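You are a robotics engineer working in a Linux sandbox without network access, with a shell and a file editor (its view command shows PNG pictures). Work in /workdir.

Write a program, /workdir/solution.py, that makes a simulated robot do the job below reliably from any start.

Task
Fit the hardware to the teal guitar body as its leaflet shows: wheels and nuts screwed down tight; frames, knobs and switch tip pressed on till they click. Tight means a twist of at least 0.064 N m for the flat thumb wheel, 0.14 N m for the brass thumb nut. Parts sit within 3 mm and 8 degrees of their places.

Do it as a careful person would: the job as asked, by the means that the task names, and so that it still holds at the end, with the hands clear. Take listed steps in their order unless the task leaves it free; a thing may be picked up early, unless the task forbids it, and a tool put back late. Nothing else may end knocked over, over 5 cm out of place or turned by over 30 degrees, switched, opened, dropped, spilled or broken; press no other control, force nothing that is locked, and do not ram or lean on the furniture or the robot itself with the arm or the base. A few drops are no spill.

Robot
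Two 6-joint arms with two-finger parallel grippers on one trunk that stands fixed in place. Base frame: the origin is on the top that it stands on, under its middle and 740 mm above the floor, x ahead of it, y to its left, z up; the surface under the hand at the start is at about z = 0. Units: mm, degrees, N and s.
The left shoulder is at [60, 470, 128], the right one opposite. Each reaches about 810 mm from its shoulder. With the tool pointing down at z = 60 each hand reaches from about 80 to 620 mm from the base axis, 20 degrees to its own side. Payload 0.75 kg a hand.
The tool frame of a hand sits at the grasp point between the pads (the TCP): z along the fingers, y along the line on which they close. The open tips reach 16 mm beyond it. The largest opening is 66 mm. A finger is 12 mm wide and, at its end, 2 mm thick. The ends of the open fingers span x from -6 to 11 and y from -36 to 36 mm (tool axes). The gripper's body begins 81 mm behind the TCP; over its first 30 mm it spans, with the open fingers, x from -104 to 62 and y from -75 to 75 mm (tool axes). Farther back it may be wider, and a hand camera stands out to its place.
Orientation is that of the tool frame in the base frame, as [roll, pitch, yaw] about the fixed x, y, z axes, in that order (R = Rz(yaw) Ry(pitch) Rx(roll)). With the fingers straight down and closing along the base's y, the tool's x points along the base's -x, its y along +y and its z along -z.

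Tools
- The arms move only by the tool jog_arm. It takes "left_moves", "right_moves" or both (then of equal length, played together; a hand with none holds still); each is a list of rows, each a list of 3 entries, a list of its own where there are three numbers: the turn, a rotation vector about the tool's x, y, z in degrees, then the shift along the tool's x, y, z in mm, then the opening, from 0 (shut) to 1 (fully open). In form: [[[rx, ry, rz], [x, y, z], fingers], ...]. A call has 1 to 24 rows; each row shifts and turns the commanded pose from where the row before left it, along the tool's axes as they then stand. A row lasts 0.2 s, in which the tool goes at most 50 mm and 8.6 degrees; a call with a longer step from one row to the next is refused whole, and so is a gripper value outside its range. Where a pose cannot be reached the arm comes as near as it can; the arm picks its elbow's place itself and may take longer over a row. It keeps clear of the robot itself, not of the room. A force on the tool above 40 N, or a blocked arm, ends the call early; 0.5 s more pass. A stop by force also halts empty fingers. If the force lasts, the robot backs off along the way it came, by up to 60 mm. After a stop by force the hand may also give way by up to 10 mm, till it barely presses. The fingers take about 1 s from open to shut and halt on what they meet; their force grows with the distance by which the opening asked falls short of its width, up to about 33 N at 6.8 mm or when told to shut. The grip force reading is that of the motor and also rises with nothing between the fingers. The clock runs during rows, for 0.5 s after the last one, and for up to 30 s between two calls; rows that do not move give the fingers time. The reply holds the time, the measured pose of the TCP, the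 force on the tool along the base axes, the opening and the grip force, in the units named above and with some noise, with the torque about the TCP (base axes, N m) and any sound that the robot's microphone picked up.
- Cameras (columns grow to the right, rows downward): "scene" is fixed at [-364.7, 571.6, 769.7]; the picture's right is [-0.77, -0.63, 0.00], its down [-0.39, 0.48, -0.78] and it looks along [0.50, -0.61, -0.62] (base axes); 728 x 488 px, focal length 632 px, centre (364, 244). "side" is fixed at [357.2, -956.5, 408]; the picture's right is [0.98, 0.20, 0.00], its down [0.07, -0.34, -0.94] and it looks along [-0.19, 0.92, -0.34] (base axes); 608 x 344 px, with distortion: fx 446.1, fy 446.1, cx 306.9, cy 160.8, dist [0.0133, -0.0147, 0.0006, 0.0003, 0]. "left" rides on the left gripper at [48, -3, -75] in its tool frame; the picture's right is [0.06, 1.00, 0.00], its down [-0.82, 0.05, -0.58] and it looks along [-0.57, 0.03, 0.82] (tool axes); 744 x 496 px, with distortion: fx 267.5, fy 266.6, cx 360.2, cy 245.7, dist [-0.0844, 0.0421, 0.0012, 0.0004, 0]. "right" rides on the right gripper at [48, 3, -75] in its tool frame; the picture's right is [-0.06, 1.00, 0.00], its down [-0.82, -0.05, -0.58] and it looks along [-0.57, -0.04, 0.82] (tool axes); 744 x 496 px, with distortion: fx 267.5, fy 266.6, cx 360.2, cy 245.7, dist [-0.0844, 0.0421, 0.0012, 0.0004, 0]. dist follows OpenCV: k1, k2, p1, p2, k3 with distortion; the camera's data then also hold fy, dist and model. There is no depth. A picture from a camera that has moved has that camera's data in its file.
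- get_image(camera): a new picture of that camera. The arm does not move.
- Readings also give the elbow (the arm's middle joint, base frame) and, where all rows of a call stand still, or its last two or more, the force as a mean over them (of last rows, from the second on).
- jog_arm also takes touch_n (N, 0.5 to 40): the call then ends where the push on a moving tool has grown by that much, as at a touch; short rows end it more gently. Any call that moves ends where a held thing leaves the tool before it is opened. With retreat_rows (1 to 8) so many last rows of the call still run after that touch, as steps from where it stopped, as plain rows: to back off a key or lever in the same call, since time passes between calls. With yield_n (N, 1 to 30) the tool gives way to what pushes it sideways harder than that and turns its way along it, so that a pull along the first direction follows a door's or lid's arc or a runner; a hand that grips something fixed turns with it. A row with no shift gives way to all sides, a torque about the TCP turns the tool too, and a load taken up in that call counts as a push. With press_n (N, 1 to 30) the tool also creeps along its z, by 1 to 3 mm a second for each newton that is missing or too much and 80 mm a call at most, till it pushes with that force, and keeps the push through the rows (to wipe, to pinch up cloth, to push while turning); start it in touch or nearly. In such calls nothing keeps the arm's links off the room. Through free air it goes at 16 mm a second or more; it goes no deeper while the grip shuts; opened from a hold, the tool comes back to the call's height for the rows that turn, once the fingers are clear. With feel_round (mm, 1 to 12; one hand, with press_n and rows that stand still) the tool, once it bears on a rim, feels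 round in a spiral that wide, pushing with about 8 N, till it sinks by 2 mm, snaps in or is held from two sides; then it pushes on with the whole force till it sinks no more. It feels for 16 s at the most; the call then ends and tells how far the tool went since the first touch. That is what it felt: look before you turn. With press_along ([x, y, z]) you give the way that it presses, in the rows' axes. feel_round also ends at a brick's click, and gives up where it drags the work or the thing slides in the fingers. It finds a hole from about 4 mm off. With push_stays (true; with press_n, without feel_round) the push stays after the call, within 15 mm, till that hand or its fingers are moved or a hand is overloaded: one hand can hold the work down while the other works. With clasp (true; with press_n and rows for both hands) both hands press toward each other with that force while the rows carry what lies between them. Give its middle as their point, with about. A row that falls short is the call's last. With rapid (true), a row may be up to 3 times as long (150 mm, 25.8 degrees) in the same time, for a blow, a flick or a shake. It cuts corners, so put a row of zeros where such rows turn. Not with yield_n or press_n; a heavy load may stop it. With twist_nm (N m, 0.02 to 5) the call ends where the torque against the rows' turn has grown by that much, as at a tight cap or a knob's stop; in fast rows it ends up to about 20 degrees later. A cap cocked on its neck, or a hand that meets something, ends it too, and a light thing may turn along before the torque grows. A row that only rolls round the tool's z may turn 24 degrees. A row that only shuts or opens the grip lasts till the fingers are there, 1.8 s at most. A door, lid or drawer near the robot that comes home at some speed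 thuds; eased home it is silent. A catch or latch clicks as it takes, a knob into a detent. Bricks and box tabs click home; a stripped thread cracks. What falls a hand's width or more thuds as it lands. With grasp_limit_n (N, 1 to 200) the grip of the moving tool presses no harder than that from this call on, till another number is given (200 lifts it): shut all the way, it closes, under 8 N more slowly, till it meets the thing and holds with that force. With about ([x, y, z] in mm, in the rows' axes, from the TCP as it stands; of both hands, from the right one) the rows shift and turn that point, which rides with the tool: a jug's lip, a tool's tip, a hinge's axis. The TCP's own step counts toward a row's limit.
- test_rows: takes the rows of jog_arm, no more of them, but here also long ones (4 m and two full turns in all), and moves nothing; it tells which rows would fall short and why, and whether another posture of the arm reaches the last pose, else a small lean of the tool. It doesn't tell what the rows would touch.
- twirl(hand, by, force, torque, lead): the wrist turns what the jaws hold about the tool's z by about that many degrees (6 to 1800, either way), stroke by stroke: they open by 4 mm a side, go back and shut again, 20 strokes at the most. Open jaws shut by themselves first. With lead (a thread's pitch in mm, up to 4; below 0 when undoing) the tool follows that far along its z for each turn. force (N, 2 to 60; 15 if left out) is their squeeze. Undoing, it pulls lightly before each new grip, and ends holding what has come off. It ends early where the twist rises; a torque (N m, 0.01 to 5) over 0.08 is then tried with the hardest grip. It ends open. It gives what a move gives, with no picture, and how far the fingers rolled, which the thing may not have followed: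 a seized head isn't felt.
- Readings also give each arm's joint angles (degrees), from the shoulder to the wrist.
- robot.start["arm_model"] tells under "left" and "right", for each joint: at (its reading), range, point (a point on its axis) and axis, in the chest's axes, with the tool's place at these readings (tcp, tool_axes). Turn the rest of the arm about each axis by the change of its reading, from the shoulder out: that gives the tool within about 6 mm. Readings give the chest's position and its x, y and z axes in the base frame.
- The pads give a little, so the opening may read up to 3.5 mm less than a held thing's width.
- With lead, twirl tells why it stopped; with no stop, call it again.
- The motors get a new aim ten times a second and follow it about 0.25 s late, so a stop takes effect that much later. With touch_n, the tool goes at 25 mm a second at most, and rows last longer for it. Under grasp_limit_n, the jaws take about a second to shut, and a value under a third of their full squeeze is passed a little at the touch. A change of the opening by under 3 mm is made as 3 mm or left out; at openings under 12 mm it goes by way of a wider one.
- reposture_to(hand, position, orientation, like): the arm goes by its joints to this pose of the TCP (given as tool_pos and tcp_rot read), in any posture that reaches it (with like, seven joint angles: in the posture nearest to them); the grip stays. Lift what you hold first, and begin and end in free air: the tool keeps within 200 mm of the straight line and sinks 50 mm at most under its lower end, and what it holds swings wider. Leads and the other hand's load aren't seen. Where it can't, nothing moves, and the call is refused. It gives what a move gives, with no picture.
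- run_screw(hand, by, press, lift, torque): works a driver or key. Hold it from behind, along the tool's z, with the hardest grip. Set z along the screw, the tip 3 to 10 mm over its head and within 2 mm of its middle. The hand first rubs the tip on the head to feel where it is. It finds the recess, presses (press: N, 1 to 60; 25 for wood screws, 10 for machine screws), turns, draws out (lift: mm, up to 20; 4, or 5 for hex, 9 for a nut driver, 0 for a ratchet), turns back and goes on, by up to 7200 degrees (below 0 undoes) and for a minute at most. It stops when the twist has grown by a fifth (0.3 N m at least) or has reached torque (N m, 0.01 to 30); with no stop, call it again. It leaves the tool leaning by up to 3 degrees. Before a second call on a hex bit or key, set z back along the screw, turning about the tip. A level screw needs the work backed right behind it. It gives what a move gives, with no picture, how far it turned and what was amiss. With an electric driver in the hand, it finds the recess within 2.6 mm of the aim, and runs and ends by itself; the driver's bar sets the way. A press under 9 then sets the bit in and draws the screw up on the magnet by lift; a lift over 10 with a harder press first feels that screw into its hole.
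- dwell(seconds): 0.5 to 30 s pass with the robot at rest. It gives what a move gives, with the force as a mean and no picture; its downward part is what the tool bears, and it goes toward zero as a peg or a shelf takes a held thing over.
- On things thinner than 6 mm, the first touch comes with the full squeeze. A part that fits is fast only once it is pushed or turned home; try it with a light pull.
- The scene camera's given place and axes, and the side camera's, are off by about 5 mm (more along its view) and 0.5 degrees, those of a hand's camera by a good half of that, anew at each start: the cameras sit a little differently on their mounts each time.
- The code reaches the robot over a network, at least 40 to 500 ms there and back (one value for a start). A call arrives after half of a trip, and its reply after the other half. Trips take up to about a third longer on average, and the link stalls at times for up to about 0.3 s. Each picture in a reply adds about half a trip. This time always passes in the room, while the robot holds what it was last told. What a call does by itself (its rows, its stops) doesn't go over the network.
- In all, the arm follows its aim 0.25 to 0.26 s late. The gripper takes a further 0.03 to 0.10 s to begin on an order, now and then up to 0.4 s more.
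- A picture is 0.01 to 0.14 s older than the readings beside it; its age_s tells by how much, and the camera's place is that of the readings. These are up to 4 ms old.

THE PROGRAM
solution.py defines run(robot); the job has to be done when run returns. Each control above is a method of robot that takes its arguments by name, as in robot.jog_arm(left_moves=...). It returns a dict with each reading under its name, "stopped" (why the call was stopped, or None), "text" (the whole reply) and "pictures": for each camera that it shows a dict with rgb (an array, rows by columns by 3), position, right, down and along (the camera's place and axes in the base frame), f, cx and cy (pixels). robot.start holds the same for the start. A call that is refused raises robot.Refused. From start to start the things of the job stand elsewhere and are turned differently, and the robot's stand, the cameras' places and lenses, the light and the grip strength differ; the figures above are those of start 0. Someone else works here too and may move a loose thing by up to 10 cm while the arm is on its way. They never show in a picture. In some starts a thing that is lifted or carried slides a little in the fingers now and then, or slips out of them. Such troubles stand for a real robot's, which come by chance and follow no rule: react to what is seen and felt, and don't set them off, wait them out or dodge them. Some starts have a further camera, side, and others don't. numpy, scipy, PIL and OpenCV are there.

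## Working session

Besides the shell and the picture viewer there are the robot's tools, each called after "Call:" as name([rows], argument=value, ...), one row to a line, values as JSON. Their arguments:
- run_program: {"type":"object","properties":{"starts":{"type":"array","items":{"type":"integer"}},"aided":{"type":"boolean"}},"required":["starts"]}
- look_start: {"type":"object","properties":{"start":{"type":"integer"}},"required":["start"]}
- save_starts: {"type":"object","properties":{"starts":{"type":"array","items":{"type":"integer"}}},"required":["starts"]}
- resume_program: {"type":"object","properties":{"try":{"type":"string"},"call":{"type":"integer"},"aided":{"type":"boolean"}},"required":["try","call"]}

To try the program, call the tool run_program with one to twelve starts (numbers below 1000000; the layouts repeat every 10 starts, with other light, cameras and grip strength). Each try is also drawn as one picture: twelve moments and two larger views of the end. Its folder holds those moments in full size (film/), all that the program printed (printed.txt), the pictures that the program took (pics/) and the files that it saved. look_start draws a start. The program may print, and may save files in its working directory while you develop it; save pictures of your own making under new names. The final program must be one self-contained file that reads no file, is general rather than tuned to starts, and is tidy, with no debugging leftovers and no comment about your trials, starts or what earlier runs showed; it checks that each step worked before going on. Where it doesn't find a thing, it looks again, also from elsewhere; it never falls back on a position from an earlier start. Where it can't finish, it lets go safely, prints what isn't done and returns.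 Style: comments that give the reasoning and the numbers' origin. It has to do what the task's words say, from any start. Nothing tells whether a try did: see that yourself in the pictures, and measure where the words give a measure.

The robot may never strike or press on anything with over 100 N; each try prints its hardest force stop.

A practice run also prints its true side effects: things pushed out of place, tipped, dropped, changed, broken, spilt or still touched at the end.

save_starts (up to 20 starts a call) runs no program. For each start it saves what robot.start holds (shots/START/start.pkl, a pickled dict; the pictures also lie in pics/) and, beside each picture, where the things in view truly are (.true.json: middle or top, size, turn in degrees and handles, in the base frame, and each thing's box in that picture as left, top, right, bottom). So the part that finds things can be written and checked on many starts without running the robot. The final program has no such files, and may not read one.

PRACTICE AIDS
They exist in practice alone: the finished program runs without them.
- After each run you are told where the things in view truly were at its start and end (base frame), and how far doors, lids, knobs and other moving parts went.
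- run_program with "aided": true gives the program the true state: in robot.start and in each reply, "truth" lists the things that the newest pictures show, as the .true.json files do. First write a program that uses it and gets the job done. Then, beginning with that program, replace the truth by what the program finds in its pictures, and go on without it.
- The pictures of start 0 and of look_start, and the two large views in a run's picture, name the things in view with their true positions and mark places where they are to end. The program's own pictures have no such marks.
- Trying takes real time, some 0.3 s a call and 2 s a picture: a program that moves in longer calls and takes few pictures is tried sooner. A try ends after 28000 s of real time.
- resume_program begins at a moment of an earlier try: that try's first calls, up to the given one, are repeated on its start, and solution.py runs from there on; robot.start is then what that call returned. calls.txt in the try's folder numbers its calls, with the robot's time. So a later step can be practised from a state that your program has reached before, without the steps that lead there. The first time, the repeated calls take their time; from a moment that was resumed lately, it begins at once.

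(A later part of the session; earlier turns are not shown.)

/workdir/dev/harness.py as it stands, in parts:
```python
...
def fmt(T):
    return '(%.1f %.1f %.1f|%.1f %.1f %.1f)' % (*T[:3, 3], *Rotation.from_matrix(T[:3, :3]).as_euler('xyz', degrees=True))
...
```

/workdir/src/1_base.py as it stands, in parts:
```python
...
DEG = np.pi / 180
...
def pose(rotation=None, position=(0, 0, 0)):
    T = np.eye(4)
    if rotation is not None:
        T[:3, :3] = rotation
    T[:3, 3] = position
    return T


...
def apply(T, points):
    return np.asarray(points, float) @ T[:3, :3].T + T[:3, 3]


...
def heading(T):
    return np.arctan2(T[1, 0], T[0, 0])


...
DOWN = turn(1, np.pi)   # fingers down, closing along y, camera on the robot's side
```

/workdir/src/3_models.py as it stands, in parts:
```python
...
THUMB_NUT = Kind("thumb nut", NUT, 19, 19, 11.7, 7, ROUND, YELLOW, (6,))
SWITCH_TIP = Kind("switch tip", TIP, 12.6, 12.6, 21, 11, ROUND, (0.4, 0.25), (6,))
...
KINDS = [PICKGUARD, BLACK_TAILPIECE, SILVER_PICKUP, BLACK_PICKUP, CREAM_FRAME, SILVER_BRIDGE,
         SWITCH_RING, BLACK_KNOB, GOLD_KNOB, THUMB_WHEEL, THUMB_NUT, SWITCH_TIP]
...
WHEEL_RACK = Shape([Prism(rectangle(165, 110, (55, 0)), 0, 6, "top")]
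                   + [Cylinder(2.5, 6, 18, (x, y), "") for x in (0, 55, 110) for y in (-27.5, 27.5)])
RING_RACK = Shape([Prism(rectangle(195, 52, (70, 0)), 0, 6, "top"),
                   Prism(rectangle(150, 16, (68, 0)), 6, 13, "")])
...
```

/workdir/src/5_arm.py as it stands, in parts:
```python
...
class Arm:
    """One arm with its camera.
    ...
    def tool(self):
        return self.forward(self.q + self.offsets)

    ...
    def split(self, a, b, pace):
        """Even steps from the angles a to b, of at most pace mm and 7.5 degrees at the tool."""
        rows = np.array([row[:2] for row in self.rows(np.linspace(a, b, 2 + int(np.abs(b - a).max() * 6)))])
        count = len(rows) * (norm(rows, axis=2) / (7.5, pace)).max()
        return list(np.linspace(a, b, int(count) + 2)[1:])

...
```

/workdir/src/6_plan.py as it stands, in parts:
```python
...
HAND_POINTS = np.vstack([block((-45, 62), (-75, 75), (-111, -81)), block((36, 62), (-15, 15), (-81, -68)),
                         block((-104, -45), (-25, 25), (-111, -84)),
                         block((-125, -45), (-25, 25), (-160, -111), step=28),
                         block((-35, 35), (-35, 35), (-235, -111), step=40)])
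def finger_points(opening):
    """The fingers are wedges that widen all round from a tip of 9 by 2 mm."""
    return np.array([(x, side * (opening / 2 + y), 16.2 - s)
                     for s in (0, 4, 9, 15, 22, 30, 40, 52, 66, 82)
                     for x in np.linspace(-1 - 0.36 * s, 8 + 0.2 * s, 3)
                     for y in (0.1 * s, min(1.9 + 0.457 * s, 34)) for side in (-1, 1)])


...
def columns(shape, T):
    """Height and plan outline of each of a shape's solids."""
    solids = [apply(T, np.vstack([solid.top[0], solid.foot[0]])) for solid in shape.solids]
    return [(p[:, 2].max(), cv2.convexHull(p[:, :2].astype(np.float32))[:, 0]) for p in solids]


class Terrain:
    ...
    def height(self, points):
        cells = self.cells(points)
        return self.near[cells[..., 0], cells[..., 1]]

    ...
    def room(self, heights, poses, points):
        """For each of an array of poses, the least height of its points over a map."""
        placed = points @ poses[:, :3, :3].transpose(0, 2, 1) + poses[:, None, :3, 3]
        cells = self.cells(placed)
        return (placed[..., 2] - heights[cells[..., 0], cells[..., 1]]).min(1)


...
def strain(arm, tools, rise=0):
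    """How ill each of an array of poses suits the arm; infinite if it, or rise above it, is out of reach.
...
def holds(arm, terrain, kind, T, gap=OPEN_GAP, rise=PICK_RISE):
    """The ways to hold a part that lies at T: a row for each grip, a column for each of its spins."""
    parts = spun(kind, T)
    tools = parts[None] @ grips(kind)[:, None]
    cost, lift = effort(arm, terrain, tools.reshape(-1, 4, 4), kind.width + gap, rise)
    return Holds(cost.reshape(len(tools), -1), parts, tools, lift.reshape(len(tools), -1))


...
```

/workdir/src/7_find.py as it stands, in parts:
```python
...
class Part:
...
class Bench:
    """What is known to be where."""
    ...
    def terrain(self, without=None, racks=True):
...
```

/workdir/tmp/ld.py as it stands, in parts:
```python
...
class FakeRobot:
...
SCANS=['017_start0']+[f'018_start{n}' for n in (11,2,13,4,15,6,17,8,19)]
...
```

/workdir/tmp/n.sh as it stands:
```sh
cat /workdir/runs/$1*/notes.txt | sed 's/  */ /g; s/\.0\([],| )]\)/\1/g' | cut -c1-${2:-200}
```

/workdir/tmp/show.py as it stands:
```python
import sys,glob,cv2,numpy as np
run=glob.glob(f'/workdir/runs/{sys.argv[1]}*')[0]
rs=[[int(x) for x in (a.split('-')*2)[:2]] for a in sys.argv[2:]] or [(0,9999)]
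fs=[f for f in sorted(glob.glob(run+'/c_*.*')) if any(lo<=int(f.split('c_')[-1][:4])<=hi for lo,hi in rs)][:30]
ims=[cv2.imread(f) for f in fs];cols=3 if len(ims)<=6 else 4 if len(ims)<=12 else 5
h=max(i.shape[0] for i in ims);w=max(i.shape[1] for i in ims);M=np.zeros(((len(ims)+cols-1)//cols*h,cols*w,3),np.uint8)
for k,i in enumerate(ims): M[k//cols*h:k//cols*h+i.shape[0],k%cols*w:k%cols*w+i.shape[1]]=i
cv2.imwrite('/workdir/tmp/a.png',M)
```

```bash
cd /workdir && tmp/n.sh 020_start4 170 | awk '/===== 2 /,/===== 4 /' | grep -v "cand\|  *body\|in hand\| pickup (" | head -90; echo; tmp/n.sh 020_start2 170 | awk '/===== 2 /,/===== 4 /' | grep -v "cand\|  *body" | head -70
```

```text
[191] ===== 2 pickup frame 0
[193] plan pickup frame left 1 (222.5 281.2 -0.4|-0.1 -0.1 64.3) tool (225.2 279.9 17.8|0.1 -0.1 -25.7) True
[196] spot (1.20 -0.28 -0.02|0.21 -0.06 -0.13) z -0.7 0.8 374
[198] spot (0.12 0.11 0.08|0.17 -0.12 -0.02) z -0.8 0.84 356
[203] at grip [-0.59 1.14 1.19]
[204] shut 46 [-0.81 1.14 0.98]
[214] hover [-0.81 0.98 3.25]
[215] lower 7 [-0.38 0.1 -3.37] [ 0.2 -1.2 2.5]
[216] lower 7 [ -0.36 0.1 -11.68] [ 1.7 -2.7 2.3]
[218] lower 7 [ 0.52 -0.19 -15.04] [0. 0.57 8.56]
[220] lower 7 [ -0.01 -0.02 -15.05] [-0.92 1.38 8.79]
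[220] lowered [ -0.23 -0.01 -15.05] of 15.3 T[340, 29] yaw 90 tilt 0 z [43, 52]
[221] push 12 [ 0.22 0.08 -0.08] [ 2. -2.7 14. ] 46 []
[222] push 16 [ 0.23 0.11 -0.18] [-1.35 1.22 16.4 ] 46 []
[223] < heard: snap
[223] push 20 [ 0.5 -0.39 -1.39] [ 0.05 -0.83 19.02] 46 ['snap']
[227] inspect (-0.41 -0.09 -0.24|-1.06 0.24 -0.08) 0.85 169 T[340, 28] yaw 90 tilt 0 z [42, 51]
[227] ===== 3 pickup frame 0
[228] plan pickup frame left 3.2 (357.9 309.1 -0.7|-0.1 0.1 5.2) tool (358.6 302.2 16.8|-0.1 19.9 -84.8) True
[230] spot (-1.16 1.51 -0.71|0.37 0.16 -0.10) z -1.8 0.73 352
[232] spot (0.00 -0.31 0.20|0.14 0.03 0.09) z -1.8 0.8 352
[235] at grip [-1.15 0.05 -0.1 ]
[236] shut 46 [-1.65 0.96 -1.08]
[244] hover [-0.02 -0.16 2.24]
[246] lower 7 [-1.31 2.01 -4.43] [1.02 5.47 1.31]
[247] lower 7 [ 0.7 -0.85 -14.85] [ 6.5 -12.8 2.3]
[249] lower 7 [ -0.24 -0.01 -15.1 ] [ 6.48 -10.17 8.59]
[249] lowered [ -0.85 1.15 -15.1 ] of 15.3 T[339, -58] yaw -89 tilt 1 z [43, 53]
[250] push 12 [-0.21 0.29 -0.27] [ 9.07 -12.58 12.58] 46 []
[251] push 16 [-0.6 0.44 -0.69] [ 5.82 -2.35 14.1 ] 46 []
[252] push 20 [-0.63 0.58 -0.59] [10.48 -9.52 18.9 ] 46 []
[253] push 24 [-0.67 0.63 -0.49] [10.78 -9.16 23.89] 46 []
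[254] push 28 [-0.76 0.68 -0.4 ] [ 7.63 1.63 24.06] 46 []
[255] push 32 [-0.91 0.66 -0.4 ] [10.35 -2.48 30.63] 46 []
[255] TROUBLE it did not click
[257] ===== 3 pickup frame 1
[265] hover [-0.52 -0.2 3. ]
[266] lower 7 [-1.01 -0.46 -1.36] [ 6.8 -14. 2.2]
[268] lower 7 [-1.73 0.66 -1.66] [0.28 3.12 2.94]
[268] lowered [-1.73 0.66 -1.66] of 15.3 T[338, -58] yaw -88 tilt 0 z [57, 66]
[269] push 12 [-0.32 0.99 -4.46] [ 6.95 -8.13 6.61] 46 []
[270] push 16 [-0.62 0.82 -6.81] [ 7.74 -7.96 12.64] 46 []
[271] push 20 [-0.72 0.87 -6.89] [ 9.37 -10.59 18.07] 46 []
[272] push 24 [-0.93 0.95 -7.29] [ 11.95 -13.49 22.6 ] 46 []
[273] push 28 [-1.17 0.97 -7.63] [ 5.34 1.4 22.45] 46.2 []
[274] push 32 [-1.44 0.94 -8.2 ] [ 6.55 0.57 25.98] 46.2 []
[274] TROUBLE it did not click
[276] ===== 3 pickup frame 2
[286] hover [-4.13 6.64 0.43]
[288] lower 7 [-1.5 1.98 -0.24] [-1.07 1.31 9.16]
[289] < press_n=5 feel_round=3 press_along=[ 0.04 -0.05 1. ] left hand out of reach, approached as far as the arm can: row 5, 6, 7, 8, 9, 10 (row 5: the arm is stretched;
[290] reset [0. 0. 0.] [0. 1.6 7.7]
[290] TROUBLE the arm cannot get there
[292] ===== 3 pickup frame 3
[299] lower 3 [ 0.85 -0.09 3.83] [1.4 1. 1.7]
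[300] lower 3 [ 1.07 -0.61 1.63] [ 2.2 -0.3 3.7]
[302] lower 3 [ 1.07 -0.51 1.63] [ 2.75 -2.41 5.4 ]
[302] put down (210 240 0|0 0 -150) sunk -1.6
[305] TROUBLE the grip does not suit the place
[307] ===== 3 pickup frame 4
[308] plan pickup frame left 3 (211.1 239.5 1.6|0 0 -150) tool (214.6 233.4 18.4|0 20 -60) True
[310] spot (-2.09 -1.19 -1.87|0.19 0.25 -0.18) z -0.5 0.84 352
[312] spot (-0.04 -0.01 0.26|0.14 0.00 0.05) z -0.3 0.86 352
[315] at grip [-0.17 1. 0.18]
[316] shut 46 [-0.38 0.68 -0.03]
[324] hover [ 0.23 -0.47 2.78]
[325] lower 7 [ 0.64 0.05 -0.73] [ 5.5 -12.7 2.7]
[327] lower 7 [-1.15 1.72 -4.8 ] [2.8 2.04 1.98]
[328] lower 7 [ 0.52 -0.02 -9.47] [ 2.7 -5.4 2. ]
[329] lower 7 [ 0.2 -0.75 -13.39] [ 2.8 -5.4 1.9]
[331] lower 7 [ -0.08 0.52 -14.83] [ 4.66 -2.94 5.64]
[333] lower 7 [ 0.03 -0.02 -15.04] [ 4.05 -2.98 6.66]
[333] lowered [ -0.48 1.45 -15.04] of 15.3 T[339, -57] yaw -88 tilt 1 z [42, 53]
[334] push 12 [-0.21 -0.11 -0.11] [ 4.53 -0.39 7.96] 46 []
[335] push 16 [-0.5 -0.04 -0.62] [ 9.21 -9.22 13.33] 46 []
[336] push 20 [-0.72 0.01 -0.79] [10.27 -8.94 18.88] 46 []
[337] push 24 [-0.86 0.24 -0.72] [ 9.52 -4.3 21.58] 46 []
[338] push 28 [-0.99 0.29 -0.69] [ 7.7 1.9 23.13] 46 []
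[339] push 32 [-1.42 0.43 -0.76] [10.24 -1.21 29.82] 46 []
[339] TROUBLE it did not click
[349] lower 5.3 [ 0.85 -0.76 0.59] [ 1.3 -0.7 2.3]
[351] lower 5.3 [ 0.64 -0.79 -1.02] [-0.91 0.64 8.5 ]
[353] lower 5.3 [ 0.64 -0.79 -1.22] [0.53 0.1 9.74]
[353] put down (330 300 0|0 0 -120) sunk 1.2
[356] ===== 4 thumb wheel 0

[188] ===== 2 pickup frame 0
[189] < test_rows right hand would fall short: row 7, 8, 9, 10, 11, 12, 13 (row 7: the arm would meet the other arm; short by 24 mm and 8 degrees; no clear posture reache
[190] plan pickup frame left 1.1 (277.4 235.7 -0.1|-0.2 -0.1 113.2) tool (280.1 236.9 18.1|0.1 -0.2 23.2) True
[193] spot (-0.41 0.20 -0.13|0.41 0.06 -0.09) z -0.7 0.79 355
[195] spot (-0.12 0.11 0.25|-0.09 0.09 0.08) z -0.4 0.81 356
[198] at grip [ 0.36 -0.5 0.49]
[199] shut 46.1 [-0.26 -0.21 -0.21]
[202] in hand (0.22 -0.07 -0.08|0.07 0.32 0.20) 0.74 325 w 46.1
[202] pickup (-0.81 0.17 -0.04|-0.04 -0.02 0.39) 0.77
[204] in hand (0.20 -0.06 -0.03|0.11 0.40 0.17) 0.77 650 w 46.1
[204] pickup (-0.73 0.18 -0.04|-0.10 -0.02 0.22) 0.84
[206] in hand (0.17 -0.04 -0.03|0.22 0.50 0.11) 0.78 975 w 46.1
[206] pickup (-0.80 0.02 -0.05|-0.10 -0.03 0.19) 0.8
[207] hover [-0.04 1.07 3.33]
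[208] lower 7 [ 0.59 -0.18 -4.09] [-0.1 -0.1 1.6]
[209] lower 7 [ 0.29 -0.02 -11.2 ] [ 0.3 -1.4 2.1]
[210] lower 7 [ -0.7 -1.26 -15.41] [ 1.3 -1.9 8.2]
[212] lower 7 [ -0.1 0.2 -15.41] [-2.04 2.74 8.15]
[212] lowered [ 0.08 -1.26 -15.41] of 15.3 T[340, 28] yaw -90 tilt 0 z [43, 53]
[213] push 12 [-0.12 0.22 -0.1 ] [-1.46 2.31 12.57] 46.1 []
[214] push 16 [-0.22 0.54 -0.2 ] [ 0.32 -0.59 17.07] 46.1 []
[215] < heard: snap
[215] push 20 [-0.12 0.24 -1.3 ] [ 2.07 -3.65 21.93] 46.1 ['snap']
[219] pickup (0.27 -0.73 -0.07|0.09 0.02 0.05) 0.83
[219] inspect (-0.35 0.23 0.09|-0.07 -0.17 0.30) 0.92 159 T[340, 28] yaw -90 tilt 0 z [42, 51]
[219] ===== 3 pickup frame 0
[220] plan pickup frame right 4.8 (109.7 -4.9 -0.7|0.1 -0.1 67.6) tool (111.9 -5.9 19.3|-0.1 -25.1 157.7) True
[224] spot (0.79 0.59 0.89|0.22 0.18 -0.10) z -0.1 0.77 333
[226] spot (-0.15 -0.02 0.12|-0.09 0.08 0.13) z 0.1 0.79 327
[229] at grip [0.16 0.32 0.79]
[230] shut 46.1 [-0.57 0.2 0.09]
[234] in hand (-0.27 -0.12 0.21|0.54 -0.05 -0.11) 0.82 268 w 46.1
[234] pickup (-0.31 -0.28 -0.06|-0.17 -0.00 0.35) 0.74
[236] in hand (-0.33 -0.10 0.22|0.67 -0.04 -0.15) 0.8 536 w 46.1
[236] pickup (-0.38 -0.13 -0.06|-0.15 -0.01 0.34) 0.76
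[238] in hand (-0.35 -0.07 0.21|0.63 -0.02 -0.15) 0.79 807 w 46.1
[238] pickup (-0.31 -0.06 -0.06|-0.17 -0.02 0.26) 0.79
[239] hover [ 0.52 -0.58 2.93]
[240] lower 7 [ 0.14 0. -2.79] [-0.8 0.8 2. ]
[241] lower 7 [-0.89 0. -9.21] [0.8 1.7 2.4]
[242] lower 7 [ 1.27 -0.22 -14.7 ] [0.3 0. 3.7]
[244] lower 7 [ -0.92 -0.43 -15.06] [2.9 0.63 8.55]
[244] lowered [ -0.4 -0.65 -15.06] of 15.3 T[339, -58] yaw 89 tilt 1 z [42, 53]
[245] push 12 [-0.17 -0.23 -0.39] [ 6.4 2.69 11.93] 46.1 []
[246] < heard: snap
[246] push 16 [-0.27 -0.5 -0.72] [ 9.04 5.78 16. ] 46.1 ['snap']
[250] pickup (-0.15 -0.22 -0.09|0.25 0.01 -1.47) 0.9
[250] inspect (-0.00 -0.29 -0.20|-0.83 0.08 -0.80) 1 129 T[340, -58] yaw 88 tilt 0 z [42, 51]
[250] ===== 4 thumb wheel 0
```

```bash
cd /workdir && python3 tmp/show.py 020_start0 207 220 237 263 287; ls runs/020_start0 | head -50
```

```text
c_0129.jpg
c_0131.jpg
c_0143.jpg
c_0154.jpg
c_0158.jpg
c_0160.jpg
c_0173.jpg
c_0189.jpg
c_0194.jpg
c_0196.jpg
c_0207.jpg
c_0220.jpg
c_0223.jpg
c_0225.jpg
c_0237.jpg
c_0263.jpg
c_0287.jpg
calls.txt
film
film.png
kept.pkl
log.pkl
notes.txt
pics
printed.txt
solution.py
```

View /workdir/tmp/a.png

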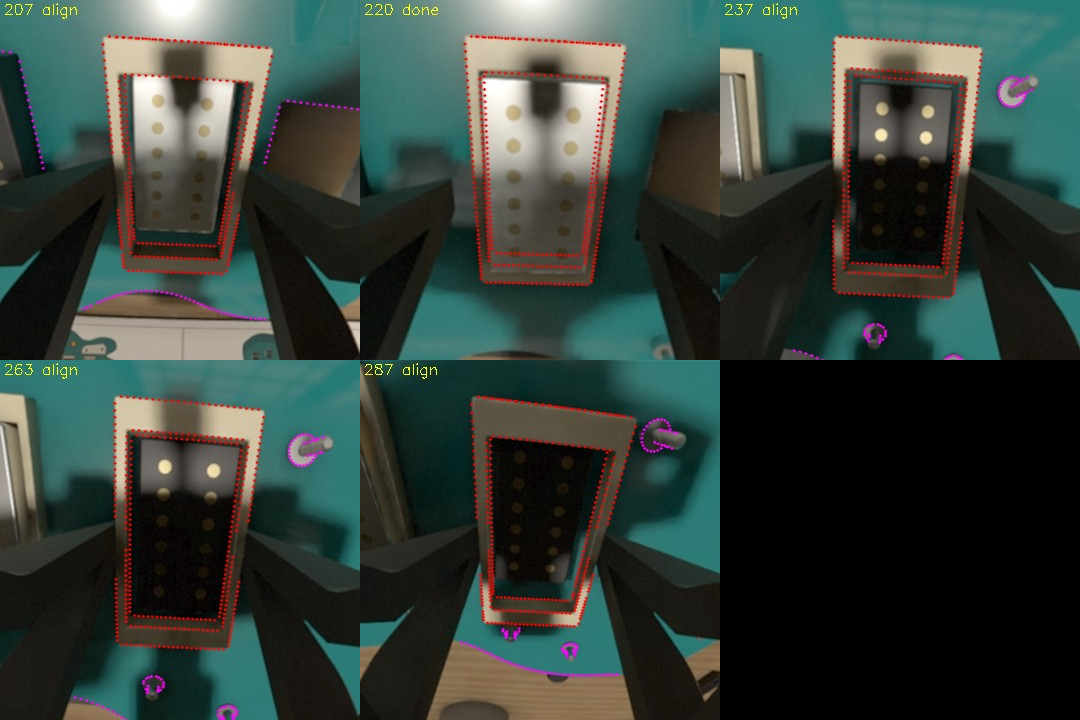

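```bash
cd /workdir && tmp/n.sh 020_start4 210 | awk '/===== 8 .* 0/,/===== 10 /' | grep -v "cand\|  *body\|in hand\| pickup (" | cut -c1-230 | head -110; tmp/n.sh 020_start4 330 | awk '/===== 12 .* 0/,/===== 12 .* 1/'; cat runs/020_start4/printed.txt | tail -5
```

```text
[572] ===== 8 thumb nut 0
[574] plan thumb nut right 0.5 (437.3 -434.5 6.1|-0 0 -0) tool (438.8 -431.9 25.3|0 0.1 60) True
[576] spot (-0.96 -0.44 0.62|0.04 -0.04 -0.00) z 6.7 0.96 72
[578] spot (-0.05 -0.19 0.45|-0.03 -0.06 0.00) z 7.2 0.95 73
[581] at grip [ 0.48 -0.16 0.52]
[582] shut 17.5 [0.47 0.07 0.21]
[583] < row 5: the held thing left the tool [cmd=meas]
[583] TROUBLE stopped in row 5 (right hand): the held thing left the tool
[586] ===== 8 thumb nut 1
[587] plan thumb nut right 1.4 (206.4 -387.7 0.2|-0 -0 0) tool (209 -386.1 19.4|-0 0 30) True
[589] spot (0.65 0.61 1.21|0.12 0.03 -0.00) z 1.4 0.97 72
[591] spot (-0.10 -0.14 0.10|0.09 0.05 -0.00) z 1.4 0.9 73
[594] at grip [-0.13 0.45 -0.3 ]
[595] shut 17.5 [-0.48 -0.29 -1.1 ]
[604] hover [0.13 0.3 3.9 ]
[605] lower 6.9 [ 0.24 0.11 -2.41] [ 1. -0.3 6.6]
[607] lower 6.9 [ 0.15 0.1 -2.63] [ 2.18 2.89 10.77]
[607] lowered [ 0.4 0.21 -2.63] of 2.8 T[299, -152] yaw 114 tilt 0 z [63, 75]
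[609] pull [-0.09 0.1 0.2 ] [ 3.5 5.7 -11.2]
[614] regrip [ 2.75 -0.03 -0.85] T[299, -152] yaw -40 tilt 0 z [63, 75]
[618] again [-0.64 -0.2 -0.06]
[620] stroke left 1688 tw 0.09 w 16.8 [3.3 3. 5.5] T[299, -152] yaw 4 tilt 0 z [62, 74]
[624] regrip [ 0.64 -0.46 0.15] T[299, -152] yaw 4 tilt 0 z [62, 74]
[626] stroke left 1370 tw 0.07 w 16.8 [4.1 4.6 0.1] T[299, -152] yaw 50 tilt 0 z [61, 73]
[630] regrip [ 2. 0.82 -1.62] T[299, -152] yaw 50 tilt 0 z [61, 73]
[635] again [-0.02 -0.17 0.03]
[637] stroke left 1051 tw 0.12 w 16.8 [4. 2. 4.7] T[299, -152] yaw 95 tilt 0 z [60, 72]
[641] regrip [1.12 1.09 0.31] T[299, -152] yaw 95 tilt 0 z [60, 72]
[643] stroke left 732 tw 0.07 w 16.8 [3.8 7. 0.1] T[298, -152] yaw 140 tilt 0 z [59, 71]
[647] regrip [ 0.94 -0.26 -0.29] T[298, -152] yaw 140 tilt 0 z [59, 71]
[649] stroke left 414 tw 0.14 w 16.8 [ 4.4 5.1 -0.5] T[298, -152] yaw -175 tilt 0 z [58, 70]
[653] regrip [ 1.76 0.44 -1.72] T[298, -152] yaw -175 tilt 0 z [58, 70]
[655] stroke left 96 tw 0.10 w 16.5 [ 3.7 4.4 -0.3] T[298, -152] yaw -130 tilt 0 z [57, 69]
[659] regrip [ 2.61 1.47 -3.95] T[298, -152] yaw -130 tilt 0 z [57, 69]
[664] again [0.02 1.13 0.25]
[666] stroke left 30 tw 0.06 w 16.8 [-2.5 -2.4 4.4] T[298, -152] yaw 168 tilt 0 z [57, 69]
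[688] tight -36 [0.09, 0.12, 0.12, 0.11, 0.19, 0.12, 0.15, 0.21, 0.19, 0.29, 0.28, 0.36] 16.8 x 2.6 T[298, -152] yaw 105 tilt 0 z [57, 69]
[692] inspect (-0.00 -0.21 0.93|0.87 -0.67 -0.00) 0.98 56 T[298, -152] yaw 105 tilt 0 z [57, 69]
[692] ===== 9 thumb nut 0
[707] seek thumb nut ['(349.6 -231.7 5.9|0 0 0)']
[708] plan thumb nut right 1.5 (349.6 -231.7 5.9|0 0 0) tool (349.6 -228.7 25.1|0 -0 90) True
[710] spot (8.93 2.98 -5.64|0.01 0.01 -0.00) z 0.3 0.7 73
[712] spot (0.37 1.25 0.07|0.02 0.03 -0.00) z 0.4 0.66 73
[714] TROUBLE the hand met something on its way down
[716] ===== 9 thumb nut 1
[717] plan thumb nut right 4.7 (358.9 -227.4 0.4|0 0.1 0) tool (357.9 -231.4 19.3|-0.1 5 -105) (330 -300 0|0 0 -60)
[720] spot (9.90 -3.63 -0.42|-0.00 -0.00 0.00) z -0 0.48 67
[735] seek thumb nut ['(324.8 -403.5 9.5|90 -0 88.8)']
[736] plan thumb nut right 15.6 (324.8 -403.5 9.5|90 -0 88.8) tool (342 -401.9 19.9|-19.3 38.4 -13.4) (510 -420 0|0 0 -30)
[738] spot (7.63 2.23 3.51|3.29 -12.26 -0.01) z -0.2 0.56 63
[738] plan thumb nut right inf (328.2 -411.5 9.3|-90 -15 -78.5) tool (322.9 -411.8 12.2|-89.9 -75 101.4) True
[738] TROUBLE it lies where no hand can take it
[740] ===== 9 thumb nut 2
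[740] plan thumb nut right inf (328.2 -411.5 9.3|-90 -15 -78.5) tool (322.9 -411.8 12.2|-89.9 -75 101.4) True
[740] TROUBLE it lies where no hand can take it
[742] ===== 9 thumb nut 3
[742] plan thumb nut right inf (328.2 -411.5 9.3|-90 -15 -78.5) tool (322.9 -411.8 12.2|-89.9 -75 101.4) True
[742] TROUBLE it lies where no hand can take it
[744] ===== 9 thumb nut 4
[744] plan thumb nut right inf (328.2 -411.5 9.3|-90 -15 -78.5) tool (322.9 -411.8 12.2|-89.9 -75 101.4) True
[744] TROUBLE it lies where no hand can take it
[746] ===== 10 switch ring 0
[807] ===== 12 switch tip 0
[807] plan switch tip right inf (362.8 -413.7 12.2|90 -0 -45.2) tool (363.6 -412.8 9.2|-177.2 90 -132.4) True
[807] TROUBLE it lies where no hand can take it
[809] ===== 12 switch tip 1
```

View /workdir/runs/020_start4/film.png

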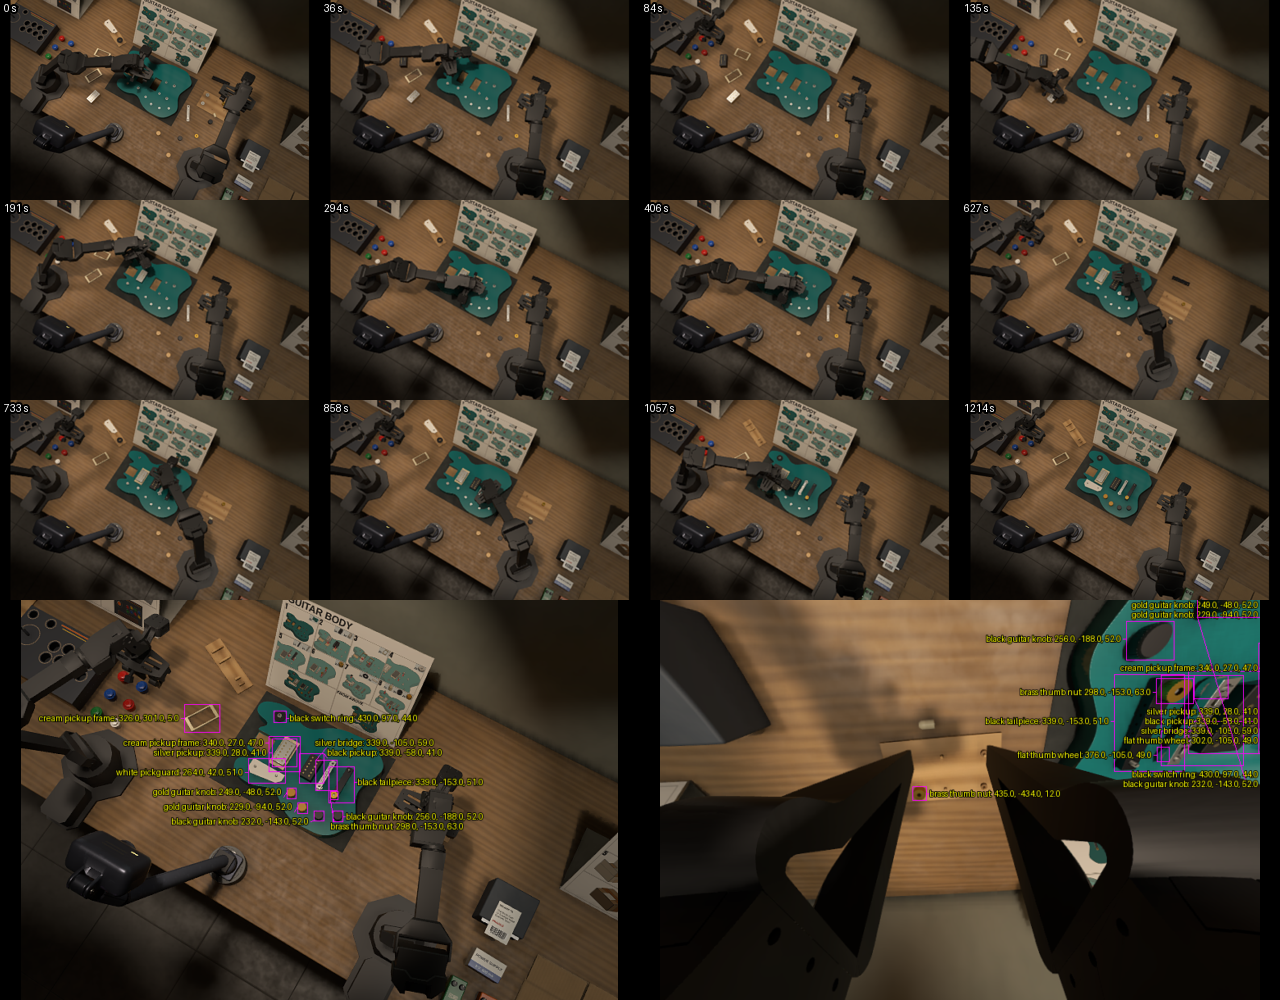

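```bash
cd /workdir && cat tmp/ld.py tmp/t8.py tmp/t5.py tmp/show.py; python3 tmp/show.py 020_start4 578 710 712 720 738; grep -h "spot\|=====" runs/020_start*/notes.txt runs/019*/notes.txt | awk '/=====/{k=$4" "$5} /spot/{print k, $(NF-1)}' | sort | awk '{k=$1" "$2; a[k]=a[k]" "$NF} END{for(k in a) print k, a[k]}'
```

```text
import pickle,glob,sys,time,os
os.chdir('/workdir')
for f in sorted(glob.glob('src/[0-9]*.py')): exec(compile(open(f).read(),f,'exec'))
exec(open('dev/harness.py').read())
class FakeRobot:
    def __init__(s,n=0): s.start=pickle.load(open(f'shots/{n}/start.pkl','rb'))
def log(run): return pickle.load(open(glob.glob(f'runs/{run}*/log.pkl')[0],'rb'))
def kept(run): return pickle.load(open(glob.glob(f'runs/{run}*/kept.pkl')[0],'rb'))
def picof(k):
    p=Picture(k['data'],k['camera']);p.free=k['free'].astype(np.float32);p.tool=k['tool'];p.q=k['q'];return p
def mont(ims, cols, name='tmp/a.png'):
    h=max(i.shape[0] for i in ims); ww=max(i.shape[1] for i in ims)
    M=np.zeros(((len(ims)+cols-1)//cols*h,cols*ww,3),np.uint8)
    for k,i in enumerate(ims): M[k//cols*h:k//cols*h+i.shape[0],k%cols*ww:k%cols*ww+i.shape[1]]=i
    cv2.imwrite(name,M)
FakeRobot.dwell=lambda s,**k:s.start
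FakeRobot.get_image=lambda s,**k:s.start
SCANS=['017_start0']+[f'018_start{n}' for n in (11,2,13,4,15,6,17,8,19)]
def scanset(run):
    """pictures re-located with the final calibration, body, truth"""
    import json
    B,cal=pickle.load(open(glob.glob(f'runs/{run}*/cal.pkl')[0],'rb')); arms={}
    n=int(run.split('start')[1])
    for side,off,m in cal: a=arms[side]=Arm(FakeRobot(n%20),side); a.offsets=off; a.mount=m
    P=[];T={}
    for k in kept(run):
        for t in k['truth'] or []: T[(t['name'],tuple(t['centre']))]=t
        if k['tag']=='scene': continue
        p=picof(k); p.side=k['side']; p.tag=k['tag']; arms[p.side].locate(p); P.append(p)
    return P,B,list(T.values()),arms
exec(open('tmp/ld.py').read())
def one(run):
    cv2.setNumThreads(1)
    B,cal=pickle.load(open(glob.glob(f'runs/{run}*/cal.pkl')[0],'rb')); arms=[]
    for side,off,m in cal: a=Arm(FakeRobot(0),side); a.offsets=off; a.mount=m; arms.append(a)
    b=Bench(arms,B); card,parts,racks=pickle.load(open(f'tmp/bench_{run}.pkl','rb')); b.card,b.card_margin=card,10
    K={k.name:k for k in KINDS}; b.loose=[Part(K[n],p) for n,p in parts]; b.racks=dict(zip((WHEEL_RACK,RING_RACK),racks)); s=run[4:]+':'; t=time.time()
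    for p in b.loose:
        if 'black knob'==p.kind.name: p.pose[2,3]=0
    for step in STEPS:
        s+=' '+''.join(w[0] for w in step.kind.name.split()).upper()[:2]+step.kind.name[-1]
        for k in range(4):
            way,part=min(((plan(arms,b.terrain(without=p),step.kind,p.pose,b.seat(step),step.entry-step.seat+32,step.finish=='screw'),p) for p in b.loose if p.kind is step.kind),key=lambda o:o[0].cost)
            sl=lambda T:np.arccos(-T[2,2])/DEG
            s+=f'{way.arm.side[0]}{way.cost:.0f}'
            a,c=sl(way.pick),sl(way.goal@inv(way.start)@way.pick)
            if max(a,c)>17: s+=f'({a:.0f},{c:.0f})'
            if way.final or not np.isfinite(way.cost): break
            s+='>[%.0f,%.0f%s]'%(*way.goal[:2,3],'L' if lean(way.goal)>1 else ''); part.pose=way.goal
        b.loose.remove(part); b.done.append(step)
    return s+f' {time.time()-t:.0f}s'
if __name__=='__main__':
    from multiprocessing import Pool
    print('\n'.join(Pool(2).map(one,SCANS)))
exec(open('tmp/ld.py').read())
LOG=[]
def note(*a): LOG.append(' '.join(map(str,a)))
def one(run):
    cv2.setNumThreads(1); LOG.clear()
    P,B,T,arms=scanset(run); t=time.time(); b=Bench(list(arms.values()),B)
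    b.find_card([p for p in P if p.tag=='card']); P=[p for p in P if p.tag=='scan']
    b.find_parts(P); b.find_racks(P); s=f'{run} {time.time()-t:.0f}s card {fmt(b.card)} missing {[k.name for k in KINDS if b.missing(k)]}'
    for p in b.loose:
        tt=min(T,key=lambda t:norm(np.array(t['centre'][:2])-p.pose[:2,3])); d=p.pose[:3,3]-(*tt['centre'][:2],tt['foot_top_z'][0])
        if p.kind is SWITCH_TIP: s+=f'\n    tip {fmt(p.pose)} '+' '.join(l[-12:] for l in LOG if 'tip' in l); tip=p
        elif not all(w in tt['name'] for w in p.kind.name.split()) or norm(d[:2])>12 or abs(d[2])>3.5: s+=f'\n    ?? {p.kind.name} {tt["name"]} {d}'
    s+=' racks '+' '.join(fmt(T) for T in b.racks.values())
    pickle.dump((b.card,[(p.kind.name,p.pose) for p in b.loose],list(b.racks.values())),open(f'tmp/bench_{run}.pkl','wb')); open(f'tmp/cand_{run}.txt','w').write('\n'.join(LOG))
    im=np.zeros((260,260,3),np.uint8)
    if not b.missing(SWITCH_TIP):
        p=appraise(P,TIP,tip.pose)[2][0][0]; u,v=p.pixels(tip.pose[None,:3,3])[0].astype(int); big=np.pad(overlay(p,[(TIP,tip.pose)],'',3),((130,130),(130,130),(0,0))); im=big[3*v:3*v+260,3*u:3*u+260]
    return s,im
if __name__=='__main__':
    from multiprocessing import Pool
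    R=Pool(2).map(one,SCANS); print('\n'.join(r[0] for r in R)); mont([r[1] for r in R],5)
import sys,glob,cv2,numpy as np
run=glob.glob(f'/workdir/runs/{sys.argv[1]}*')[0]
rs=[[int(x) for x in (a.split('-')*2)[:2]] for a in sys.argv[2:]] or [(0,9999)]
fs=[f for f in sorted(glob.glob(run+'/c_*.*')) if any(lo<=int(f.split('c_')[-1][:4])<=hi for lo,hi in rs)][:30]
ims=[cv2.imread(f) for f in fs];cols=3 if len(ims)<=6 else 4 if len(ims)<=12 else 5
h=max(i.shape[0] for i in ims);w=max(i.shape[1] for i in ims);M=np.zeros(((len(ims)+cols-1)//cols*h,cols*w,3),np.uint8)
for k,i in enumerate(ims): M[k//cols*h:k//cols*h+i.shape[0],k%cols*w:k%cols*w+i.shape[1]]=i
cv2.imwrite('/workdir/tmp/a.png',M)
pickguard 0  0.99 0.99 1.0 1.0 1.0 1.0 1.0 1.0
silver pickup  0.6 0.63 0.67 0.69 0.71 0.73 0.73 0.75 0.78 0.79
bridge 0  0.94 0.94 0.94 0.95 0.97 0.97 0.98 1.0
thumb wheel  0.8 0.83 0.83 0.83 0.83 0.86 0.86 0.88 0.88 0.89 0.89 0.89 0.9 0.91 0.91 0.91 0.92 0.93 0.93 0.94 0.94 0.94 0.94 0.94 0.95 0.95 0.95 0.95 0.95 0.95 0.95 0.95 0.96 0.96 0.97 0.97 0.97 0.97 0.98 0.98 0.98 0.98 0.98 0.98 0.98 1.0 1.0 1.0 1.0 1.0 1.0 1.0 1.0 1.0 1.0 1.0 1.0 1.0 1.0 1.0 1.0 1.0 1.0 1.0 1.0 1.0 1.0 1.0 1.0 1.0 1.0 1.0 1.0 1.0 1.0 1.0 1.0
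thumb nut  0.22 0.32 0.48 0.56 0.66 0.7 0.82 0.86 0.88 0.89 0.9 0.92 0.92 0.95 0.95 0.95 0.96 0.97 0.97 0.97 0.97 0.99
switch ring  0.77 0.84 0.86 0.88 0.88 0.88 0.89 0.93
pickup frame  0.71 0.73 0.73 0.74 0.74 0.75 0.77 0.77 0.79 0.79 0.79 0.8 0.8 0.81 0.81 0.82 0.83 0.84 0.84 0.84 0.86 0.86
gold knob  0.61 0.63 0.63 0.64 0.65 0.7 0.7 0.71 0.71 0.72 0.72 0.73 0.74 0.75 0.75 0.8 0.87 0.9
switch tip  0.68 0.74 0.75 0.78 0.81 0.86 0.88 0.88 0.93 0.95 0.95
tailpiece 0  0.88 0.89 0.9 0.9 0.93 0.94 0.95 0.97
tailpiece 1  0.85 0.95
black pickup  0.95 0.96 0.96 0.96 0.96 0.97 0.97 0.97 0.98 0.99
black knob  0.67 0.71 0.73 0.74 0.74 0.77 0.78 0.78 0.81 0.84 0.89 0.91
```

View /workdir/tmp/a.png

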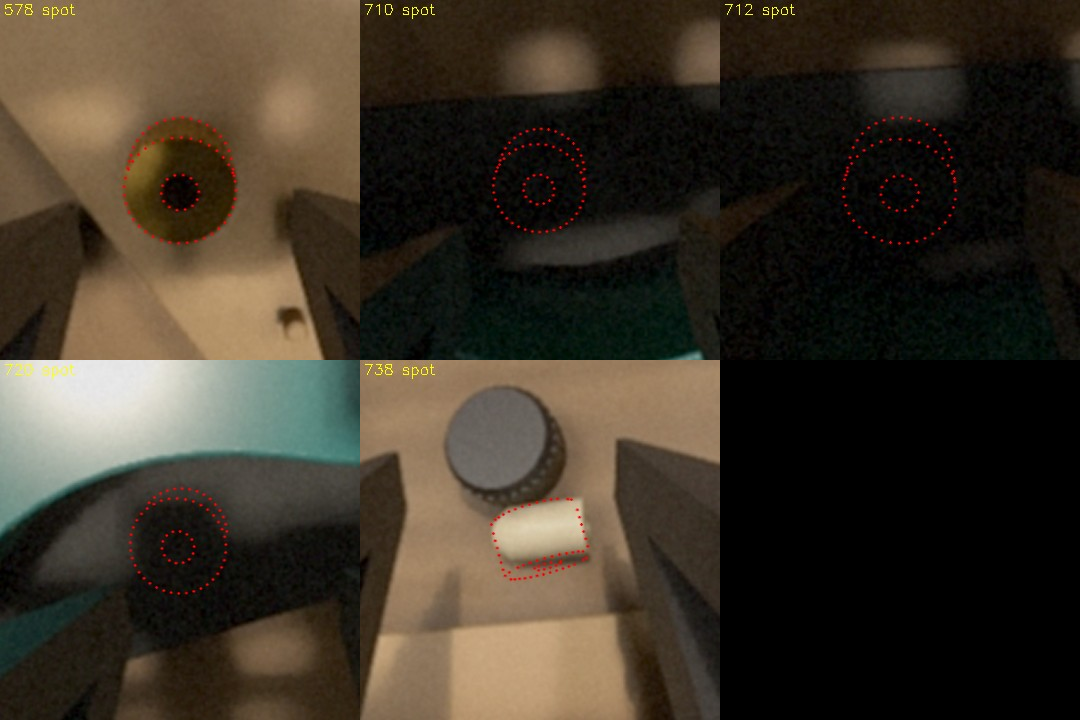

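```bash
cd /workdir && tmp/n.sh 020_start4 200 | grep "cand switch tip\|cand black knob\|^\[[0-9]*\] body\|missing" | head -20; cat > tmp/d1.py <<'E'
exec(open('tmp/ld.py').read())
Arm.allows=lambda s,T:True
def bench(run):
    B,cal=pickle.load(open(glob.glob(f'runs/{run}*/cal.pkl')[0],'rb')); arms=[]
    for side,off,m in cal: a=Arm(FakeRobot(0),side); a.offsets=off; a.mount=m; arms.append(a)
    b=Bench(arms,B); card,parts,racks=pickle.load(open(f'tmp/bench_{run}.pkl','rb')); b.card,b.card_margin=card,10
    K={k.name:k for k in KINDS}; b.loose=[Part(K[n],p) for n,p in parts]; b.racks=dict(zip((WHEEL_RACK,RING_RACK),racks))
    return b,arms
if __name__=='__main__':
  for run in SCANS:
    b,arms=bench(run); print(run[4:], ' '.join(''.join(w[0] for w in p.kind.name.split()).upper()+'(%.0f,%.0f,%.0f|%.0f)'%(*p.pose[:3,3],heading(p.pose)/DEG) for p in b.loose), 'racks',*[fmt(T) for T in b.racks.values()])
  b,arms=bench('018_start4'); tip=[p for p in b.loose if p.kind is SWITCH_TIP][0]; print(fmt(tip.pose))
  tip.pose=pose(Rotation.from_euler('xyz',[90,0,-45.2],degrees=True).as_matrix(),(362.8,-413.7,12.2))
  h=holds(arms[0],b.terrain(without=tip),SWITCH_TIP,tip.pose); print(np.isfinite(h.cost).sum(), h.cost.min())
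  b.loose.append(Part(THUMB_NUT,pose(Rotation.from_euler('xyz',[-90,-15,-78.5],degrees=True).as_matrix(),(328.2,-411.5,9.3))))
  h=holds(arms[0],b.terrain(without=tip),SWITCH_TIP,tip.pose); print(np.isfinite(h.cost).sum(), h.cost.min())
E
python3 tmp/d1.py
```

```text
[45] body (341.1 -58.7 42|0 0 -0.2) card (518.3 -17 0|0 0 2) [array([ 0.07, 0.1 , -0.31, -0.56, 0.14, 1.93]), array([-1.66, 0.73, -0.6 , 3.24, -1.14, -3.32])]
[125] cand black knob (150.9 -317.9 5.8|0.1 -0 -0) 0.72 0.11 4
[125] cand black knob (310.5 -415.1 5.6|-0.1 0 -0) 0.83 0.04 4
[125] cand black knob (45.6 -305 5.5|-0.1 -0 0) 0.64 0.91 4
[125] cand black knob (117.2 -207.2 5.7|0 -0.1 -0) 0.52 1.03 4
[125] cand black knob (152 -317.5 0|0 0 -0) 0.85 0.11 4
[125] cand black knob (117.7 -204.4 0.2|0.1 -0.1 0) 0.69 1.03 4
[125] cand black knob (311.6 -417.1 0.2|-0.1 -0 -0) 0.81 0.04 4
[125] cand black knob (44.2 -307.4 0.1|-0.2 0.1 -0) 0.73 0.9 4
[125] cand switch tip (266.6 285 12.3|89.9 0 -20.3) 0.54 0.16 4
[125] cand switch tip (363.4 -414 12.2|90 -0 -45) 0.62 0.02 4
[125] cand switch tip (362.8 -413.7 12.2|90 -0 -45.2) 0.64 0.04 4
[125] cand switch tip (175.7 277.6 12.3|89.9 0 161.3) 0.53 0.08 4
[125] cand switch tip (177.3 277.2 12.3|89.9 0 161) 0.56 0.04 4
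[125] cand switch tip (-93.5 419.4 6.2|90 -0 0.2) 0.61 0.87 1
[125] cand switch tip (-93.7 239.9 6.4|90 0 -0.4) 0.65 0.52 1
[125] missing []
[140] body (-1.70 -0.10 -0.05|-0.02 0.10 -0.05) 0.99 193
[142] body (0.07 -0.26 0.14|0.03 0.11 -0.03) 0.99 189
[144] body (0.05 0.46 -0.12|0.01 0.00 0.01) 0.99 179
start0 P(433,338,14|-0) T(73,-313,-1|73) SP(83,190,-2|68) BP(298,227,-0|151) PF(314,324,0|112) PF(194,274,-0|119) B(530,-349,-1|93) SR(431,233,14|0) BK(515,-273,0|-0) BK(135,-107,-0|-0) GK(186,-456,0|-0) GK(240,-262,0|0) TW(358,-302,12|0) TW(413,-305,12|0) TN(261,-425,0|-0) TN(327,-428,6|0) ST(209,-313,6|-121) racks (385.5 -303.3 0.0|0.0 0.0 -93.7) (431.2 233.2 0.0|0.0 0.0 88.8)
start11 P(451,349,14|1) T(261,-273,-0|107) SP(318,230,-1|153) BP(204,268,-0|172) PF(294,337,-0|38) PF(559,320,0|170) B(139,-21,-0|168) SR(451,244,14|0) BK(527,-358,6|0) BK(139,-269,6|0) GK(53,-194,0|-0) GK(611,-345,0|0) TW(362,-309,12|0) TW(417,-310,12|-0) TN(79,-255,-0|-0) TN(550,-242,0|-0) ST(586,-306,6|-177) racks (389.3 -309.5 0.0|0.0 0.0 -90.6) (451.2 243.5 0.0|0.0 0.0 90.2)
start2 P(493,356,14|3) T(250,-331,-0|95) SP(120,266,-1|83) BP(391,263,-1|2) PF(109,-5,-1|68) PF(277,236,-0|113) B(73,-319,-1|109) SR(496,251,14|-0) BK(184,-383,6|-0) BK(546,-349,0|-0) GK(521,-455,0|-0) GK(136,-189,0|0) TW(420,-306,12|0) TW(365,-306,12|0) TN(329,-374,-0|0) TN(181,-265,0|-0) ST(249,-282,6|-108) racks (392.9 -305.8 0.0|0.0 0.0 -89.6) (496.5 251.0 0.0|0.0 0.0 92.1)
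start13 P(444,330,15|-3) T(232,-358,-1|84) SP(137,214,-1|96) BP(261,294,1|174) PF(348,233,1|89) PF(570,268,2|84) B(528,-327,-0|110) SR(438,225,14|0) BK(3,-287,-0|-0) BK(30,-181,0|-0) GK(280,-307,-0|0) GK(125,-149,-0|0) TW(354,-310,12|-0) TW(410,-310,12|-0) TN(221,-456,0|-0) TN(272,-404,0|-0) ST(319,-393,6|-164) racks (382.0 -309.6 0.0|0.0 0.0 -90.0) (438.5 224.5 0.0|0.0 0.0 87.0)
start4 P(529,359,13|-26) T(552,-361,-0|5) SP(115,206,-2|78) BP(266,375,-1|121) PF(222,282,-1|64) PF(357,310,-1|5) B(294,-289,-0|117) SR(481,266,14|-0) BK(152,-317,0|0) BK(312,-416,0|-0) GK(44,-307,0|0) GK(117,-204,0|0) TW(437,-334,12|-0) TW(382,-333,12|-0) TN(206,-387,0|0) TN(437,-434,6|-0) ST(362,-412,12|-33) racks (409.4 -333.0 0.0|0.0 0.0 -91.0) (481.2 265.9 0.0|0.0 0.0 63.1)
start15 P(438,329,13|2) T(512,-404,-0|143) SP(332,236,-1|54) BP(320,391,-1|127) PF(588,354,-1|46) PF(149,271,-0|6) B(130,-141,-1|156) SR(440,224,14|0) BK(258,-320,0|-0) BK(211,-271,0|0) GK(217,-375,0|0) GK(151,-294,0|0) TW(362,-309,12|0) TW(417,-310,12|-0) TN(523,-184,0|-0) ST(82,-294,6|-58) TN(332,-445,5|-81) racks (389.9 -309.5 0.0|0.0 0.0 -90.6) (439.6 224.0 0.0|0.0 0.0 91.1)
start6 P(418,324,14|-26) T(319,-277,-1|79) SP(232,363,-1|90) BP(571,321,0|12) PF(115,105,-1|50) PF(72,228,-0|130) B(89,-129,-1|156) SR(371,230,14|0) BK(26,-322,-0|-0) BK(263,-361,0|-0) GK(281,-451,0|0) GK(154,-231,0|0) TW(358,-355,12|-0) TW(414,-347,12|-0) TN(513,-300,0|0) TN(551,-427,-0|0) ST(161,97,12|-36) racks (386.0 -350.9 0.0|0.0 0.0 -82.2) (371.2 229.7 0.0|0.0 0.0 63.5)
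start17 P(457,372,14|-5) T(263,-329,0|91) SP(240,290,-2|73) BP(27,145,-2|34) PF(330,327,-1|7) PF(347,234,-2|94) B(260,-281,-0|81) SR(449,267,14|-0) BK(155,-117,0|0) BK(196,-377,6|-0) GK(276,-440,0|0) GK(553,-343,-0|0) TW(438,-318,12|-0) TW(384,-328,12|-0) TN(76,-222,0|-0) TN(432,-441,6|-0) ST(155,-250,6|-133) racks (411.2 -322.7 0.0|0.0 0.0 -79.2) (448.7 267.1 0.0|0.0 0.0 85.2)
start8 P(472,357,14|27) T(241,-295,-0|142) SP(96,89,-2|52) BP(98,298,-1|13) PF(265,273,-0|88) PF(378,323,-1|6) B(241,-443,-0|171) SR(518,263,14|-0) BK(166,-269,6|0) BK(58,-290,6|-0) GK(23,-160,0|-0) GK(120,-153,0|-0) TW(381,-316,12|-0) TW(325,-319,12|-0) TN(376,-449,6|-0) TN(513,-320,0|0) ST(513,-282,6|-151) racks (352.9 -317.2 0.0|0.0 0.0 -86.8) (518.4 262.6 0.0|0.0 0.0 116.0)
start19 P(542,350,14|-21) T(108,-136,-1|69) SP(61,273,-1|21) BP(81,88,-1|145) PF(241,382,1|112) PF(289,251,-0|94) B(490,-383,-0|24) SR(503,251,14|-0) BK(469,-462,0|-0) BK(131,-284,0|-0) GK(293,-270,-0|0) GK(248,-295,-0|-0) TW(379,-336,12|-0) TW(324,-333,12|-0) TN(309,-429,6|0) TN(377,-269,0|-0) ST(98,-366,12|91) racks (351.8 -334.9 0.0|0.0 0.0 -93.3) (502.9 251.2 0.0|0.0 0.0 68.3)
(362.2 -412.0 12.2|90.0 0.0 -33.3)
0 inf
0 inf
```

```bash
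cd /workdir && cat > tmp/d2.py <<'E'
exec(open('tmp/d1.py').read().split("if __name__")[0])
b,arms=bench('018_start4'); tip=[p for p in b.loose if p.kind is SWITCH_TIP][0]; ter=b.terrain(without=tip)
h=holds(arms[0],ter,SWITCH_TIP,tip.pose); T=h.tool.reshape(-1,4,4); i=T[:,2,2].argmin(); t=T[i:i+1]; print(fmt(t[0]@DOWN), h.lift.ravel()[i], strain(arms[0],t,40))
f=finger_points(26.6); P=apply(t[0],f); print(ter.room(ter.near,t,f), np.c_[P,ter.height(P)][np.argsort(P[:,2]-ter.height(P))[:4]], ter.room(ter.wide,t,HAND_POINTS))
print([ (c[0],c[1].mean(0)) for c in columns(WHEEL_RACK,b.racks[WHEEL_RACK])])
E
python3 tmp/d2.py
```

```text
(354.5 -423.7 24.4|-0.0 -0.0 -123.3) 0.0 [inf]
[2.19] [[ 371.58 -425.33    8.19    6.  ]
 [ 369.99 -424.28    8.19    6.  ]
 [ 369.11 -429.09    8.2     6.  ]
 [ 367.52 -428.04    8.2     6.  ]] [74.37]
[(np.float64(6.0), array([ 408.12, -388.05], dtype=float32)), (np.float64(18.0), array([ 381.88, -332.53], dtype=float32)), (np.float64(18.0), array([ 436.87, -333.51], dtype=float32)), (np.float64(18.0), array([ 380.9 , -387.52], dtype=float32)), (np.float64(18.0), array([ 435.89, -388.5 ], dtype=float32)), (np.float64(18.0), array([ 379.92, -442.51], dtype=float32)), (np.float64(18.0), array([ 434.91, -443.49], dtype=float32))]
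```

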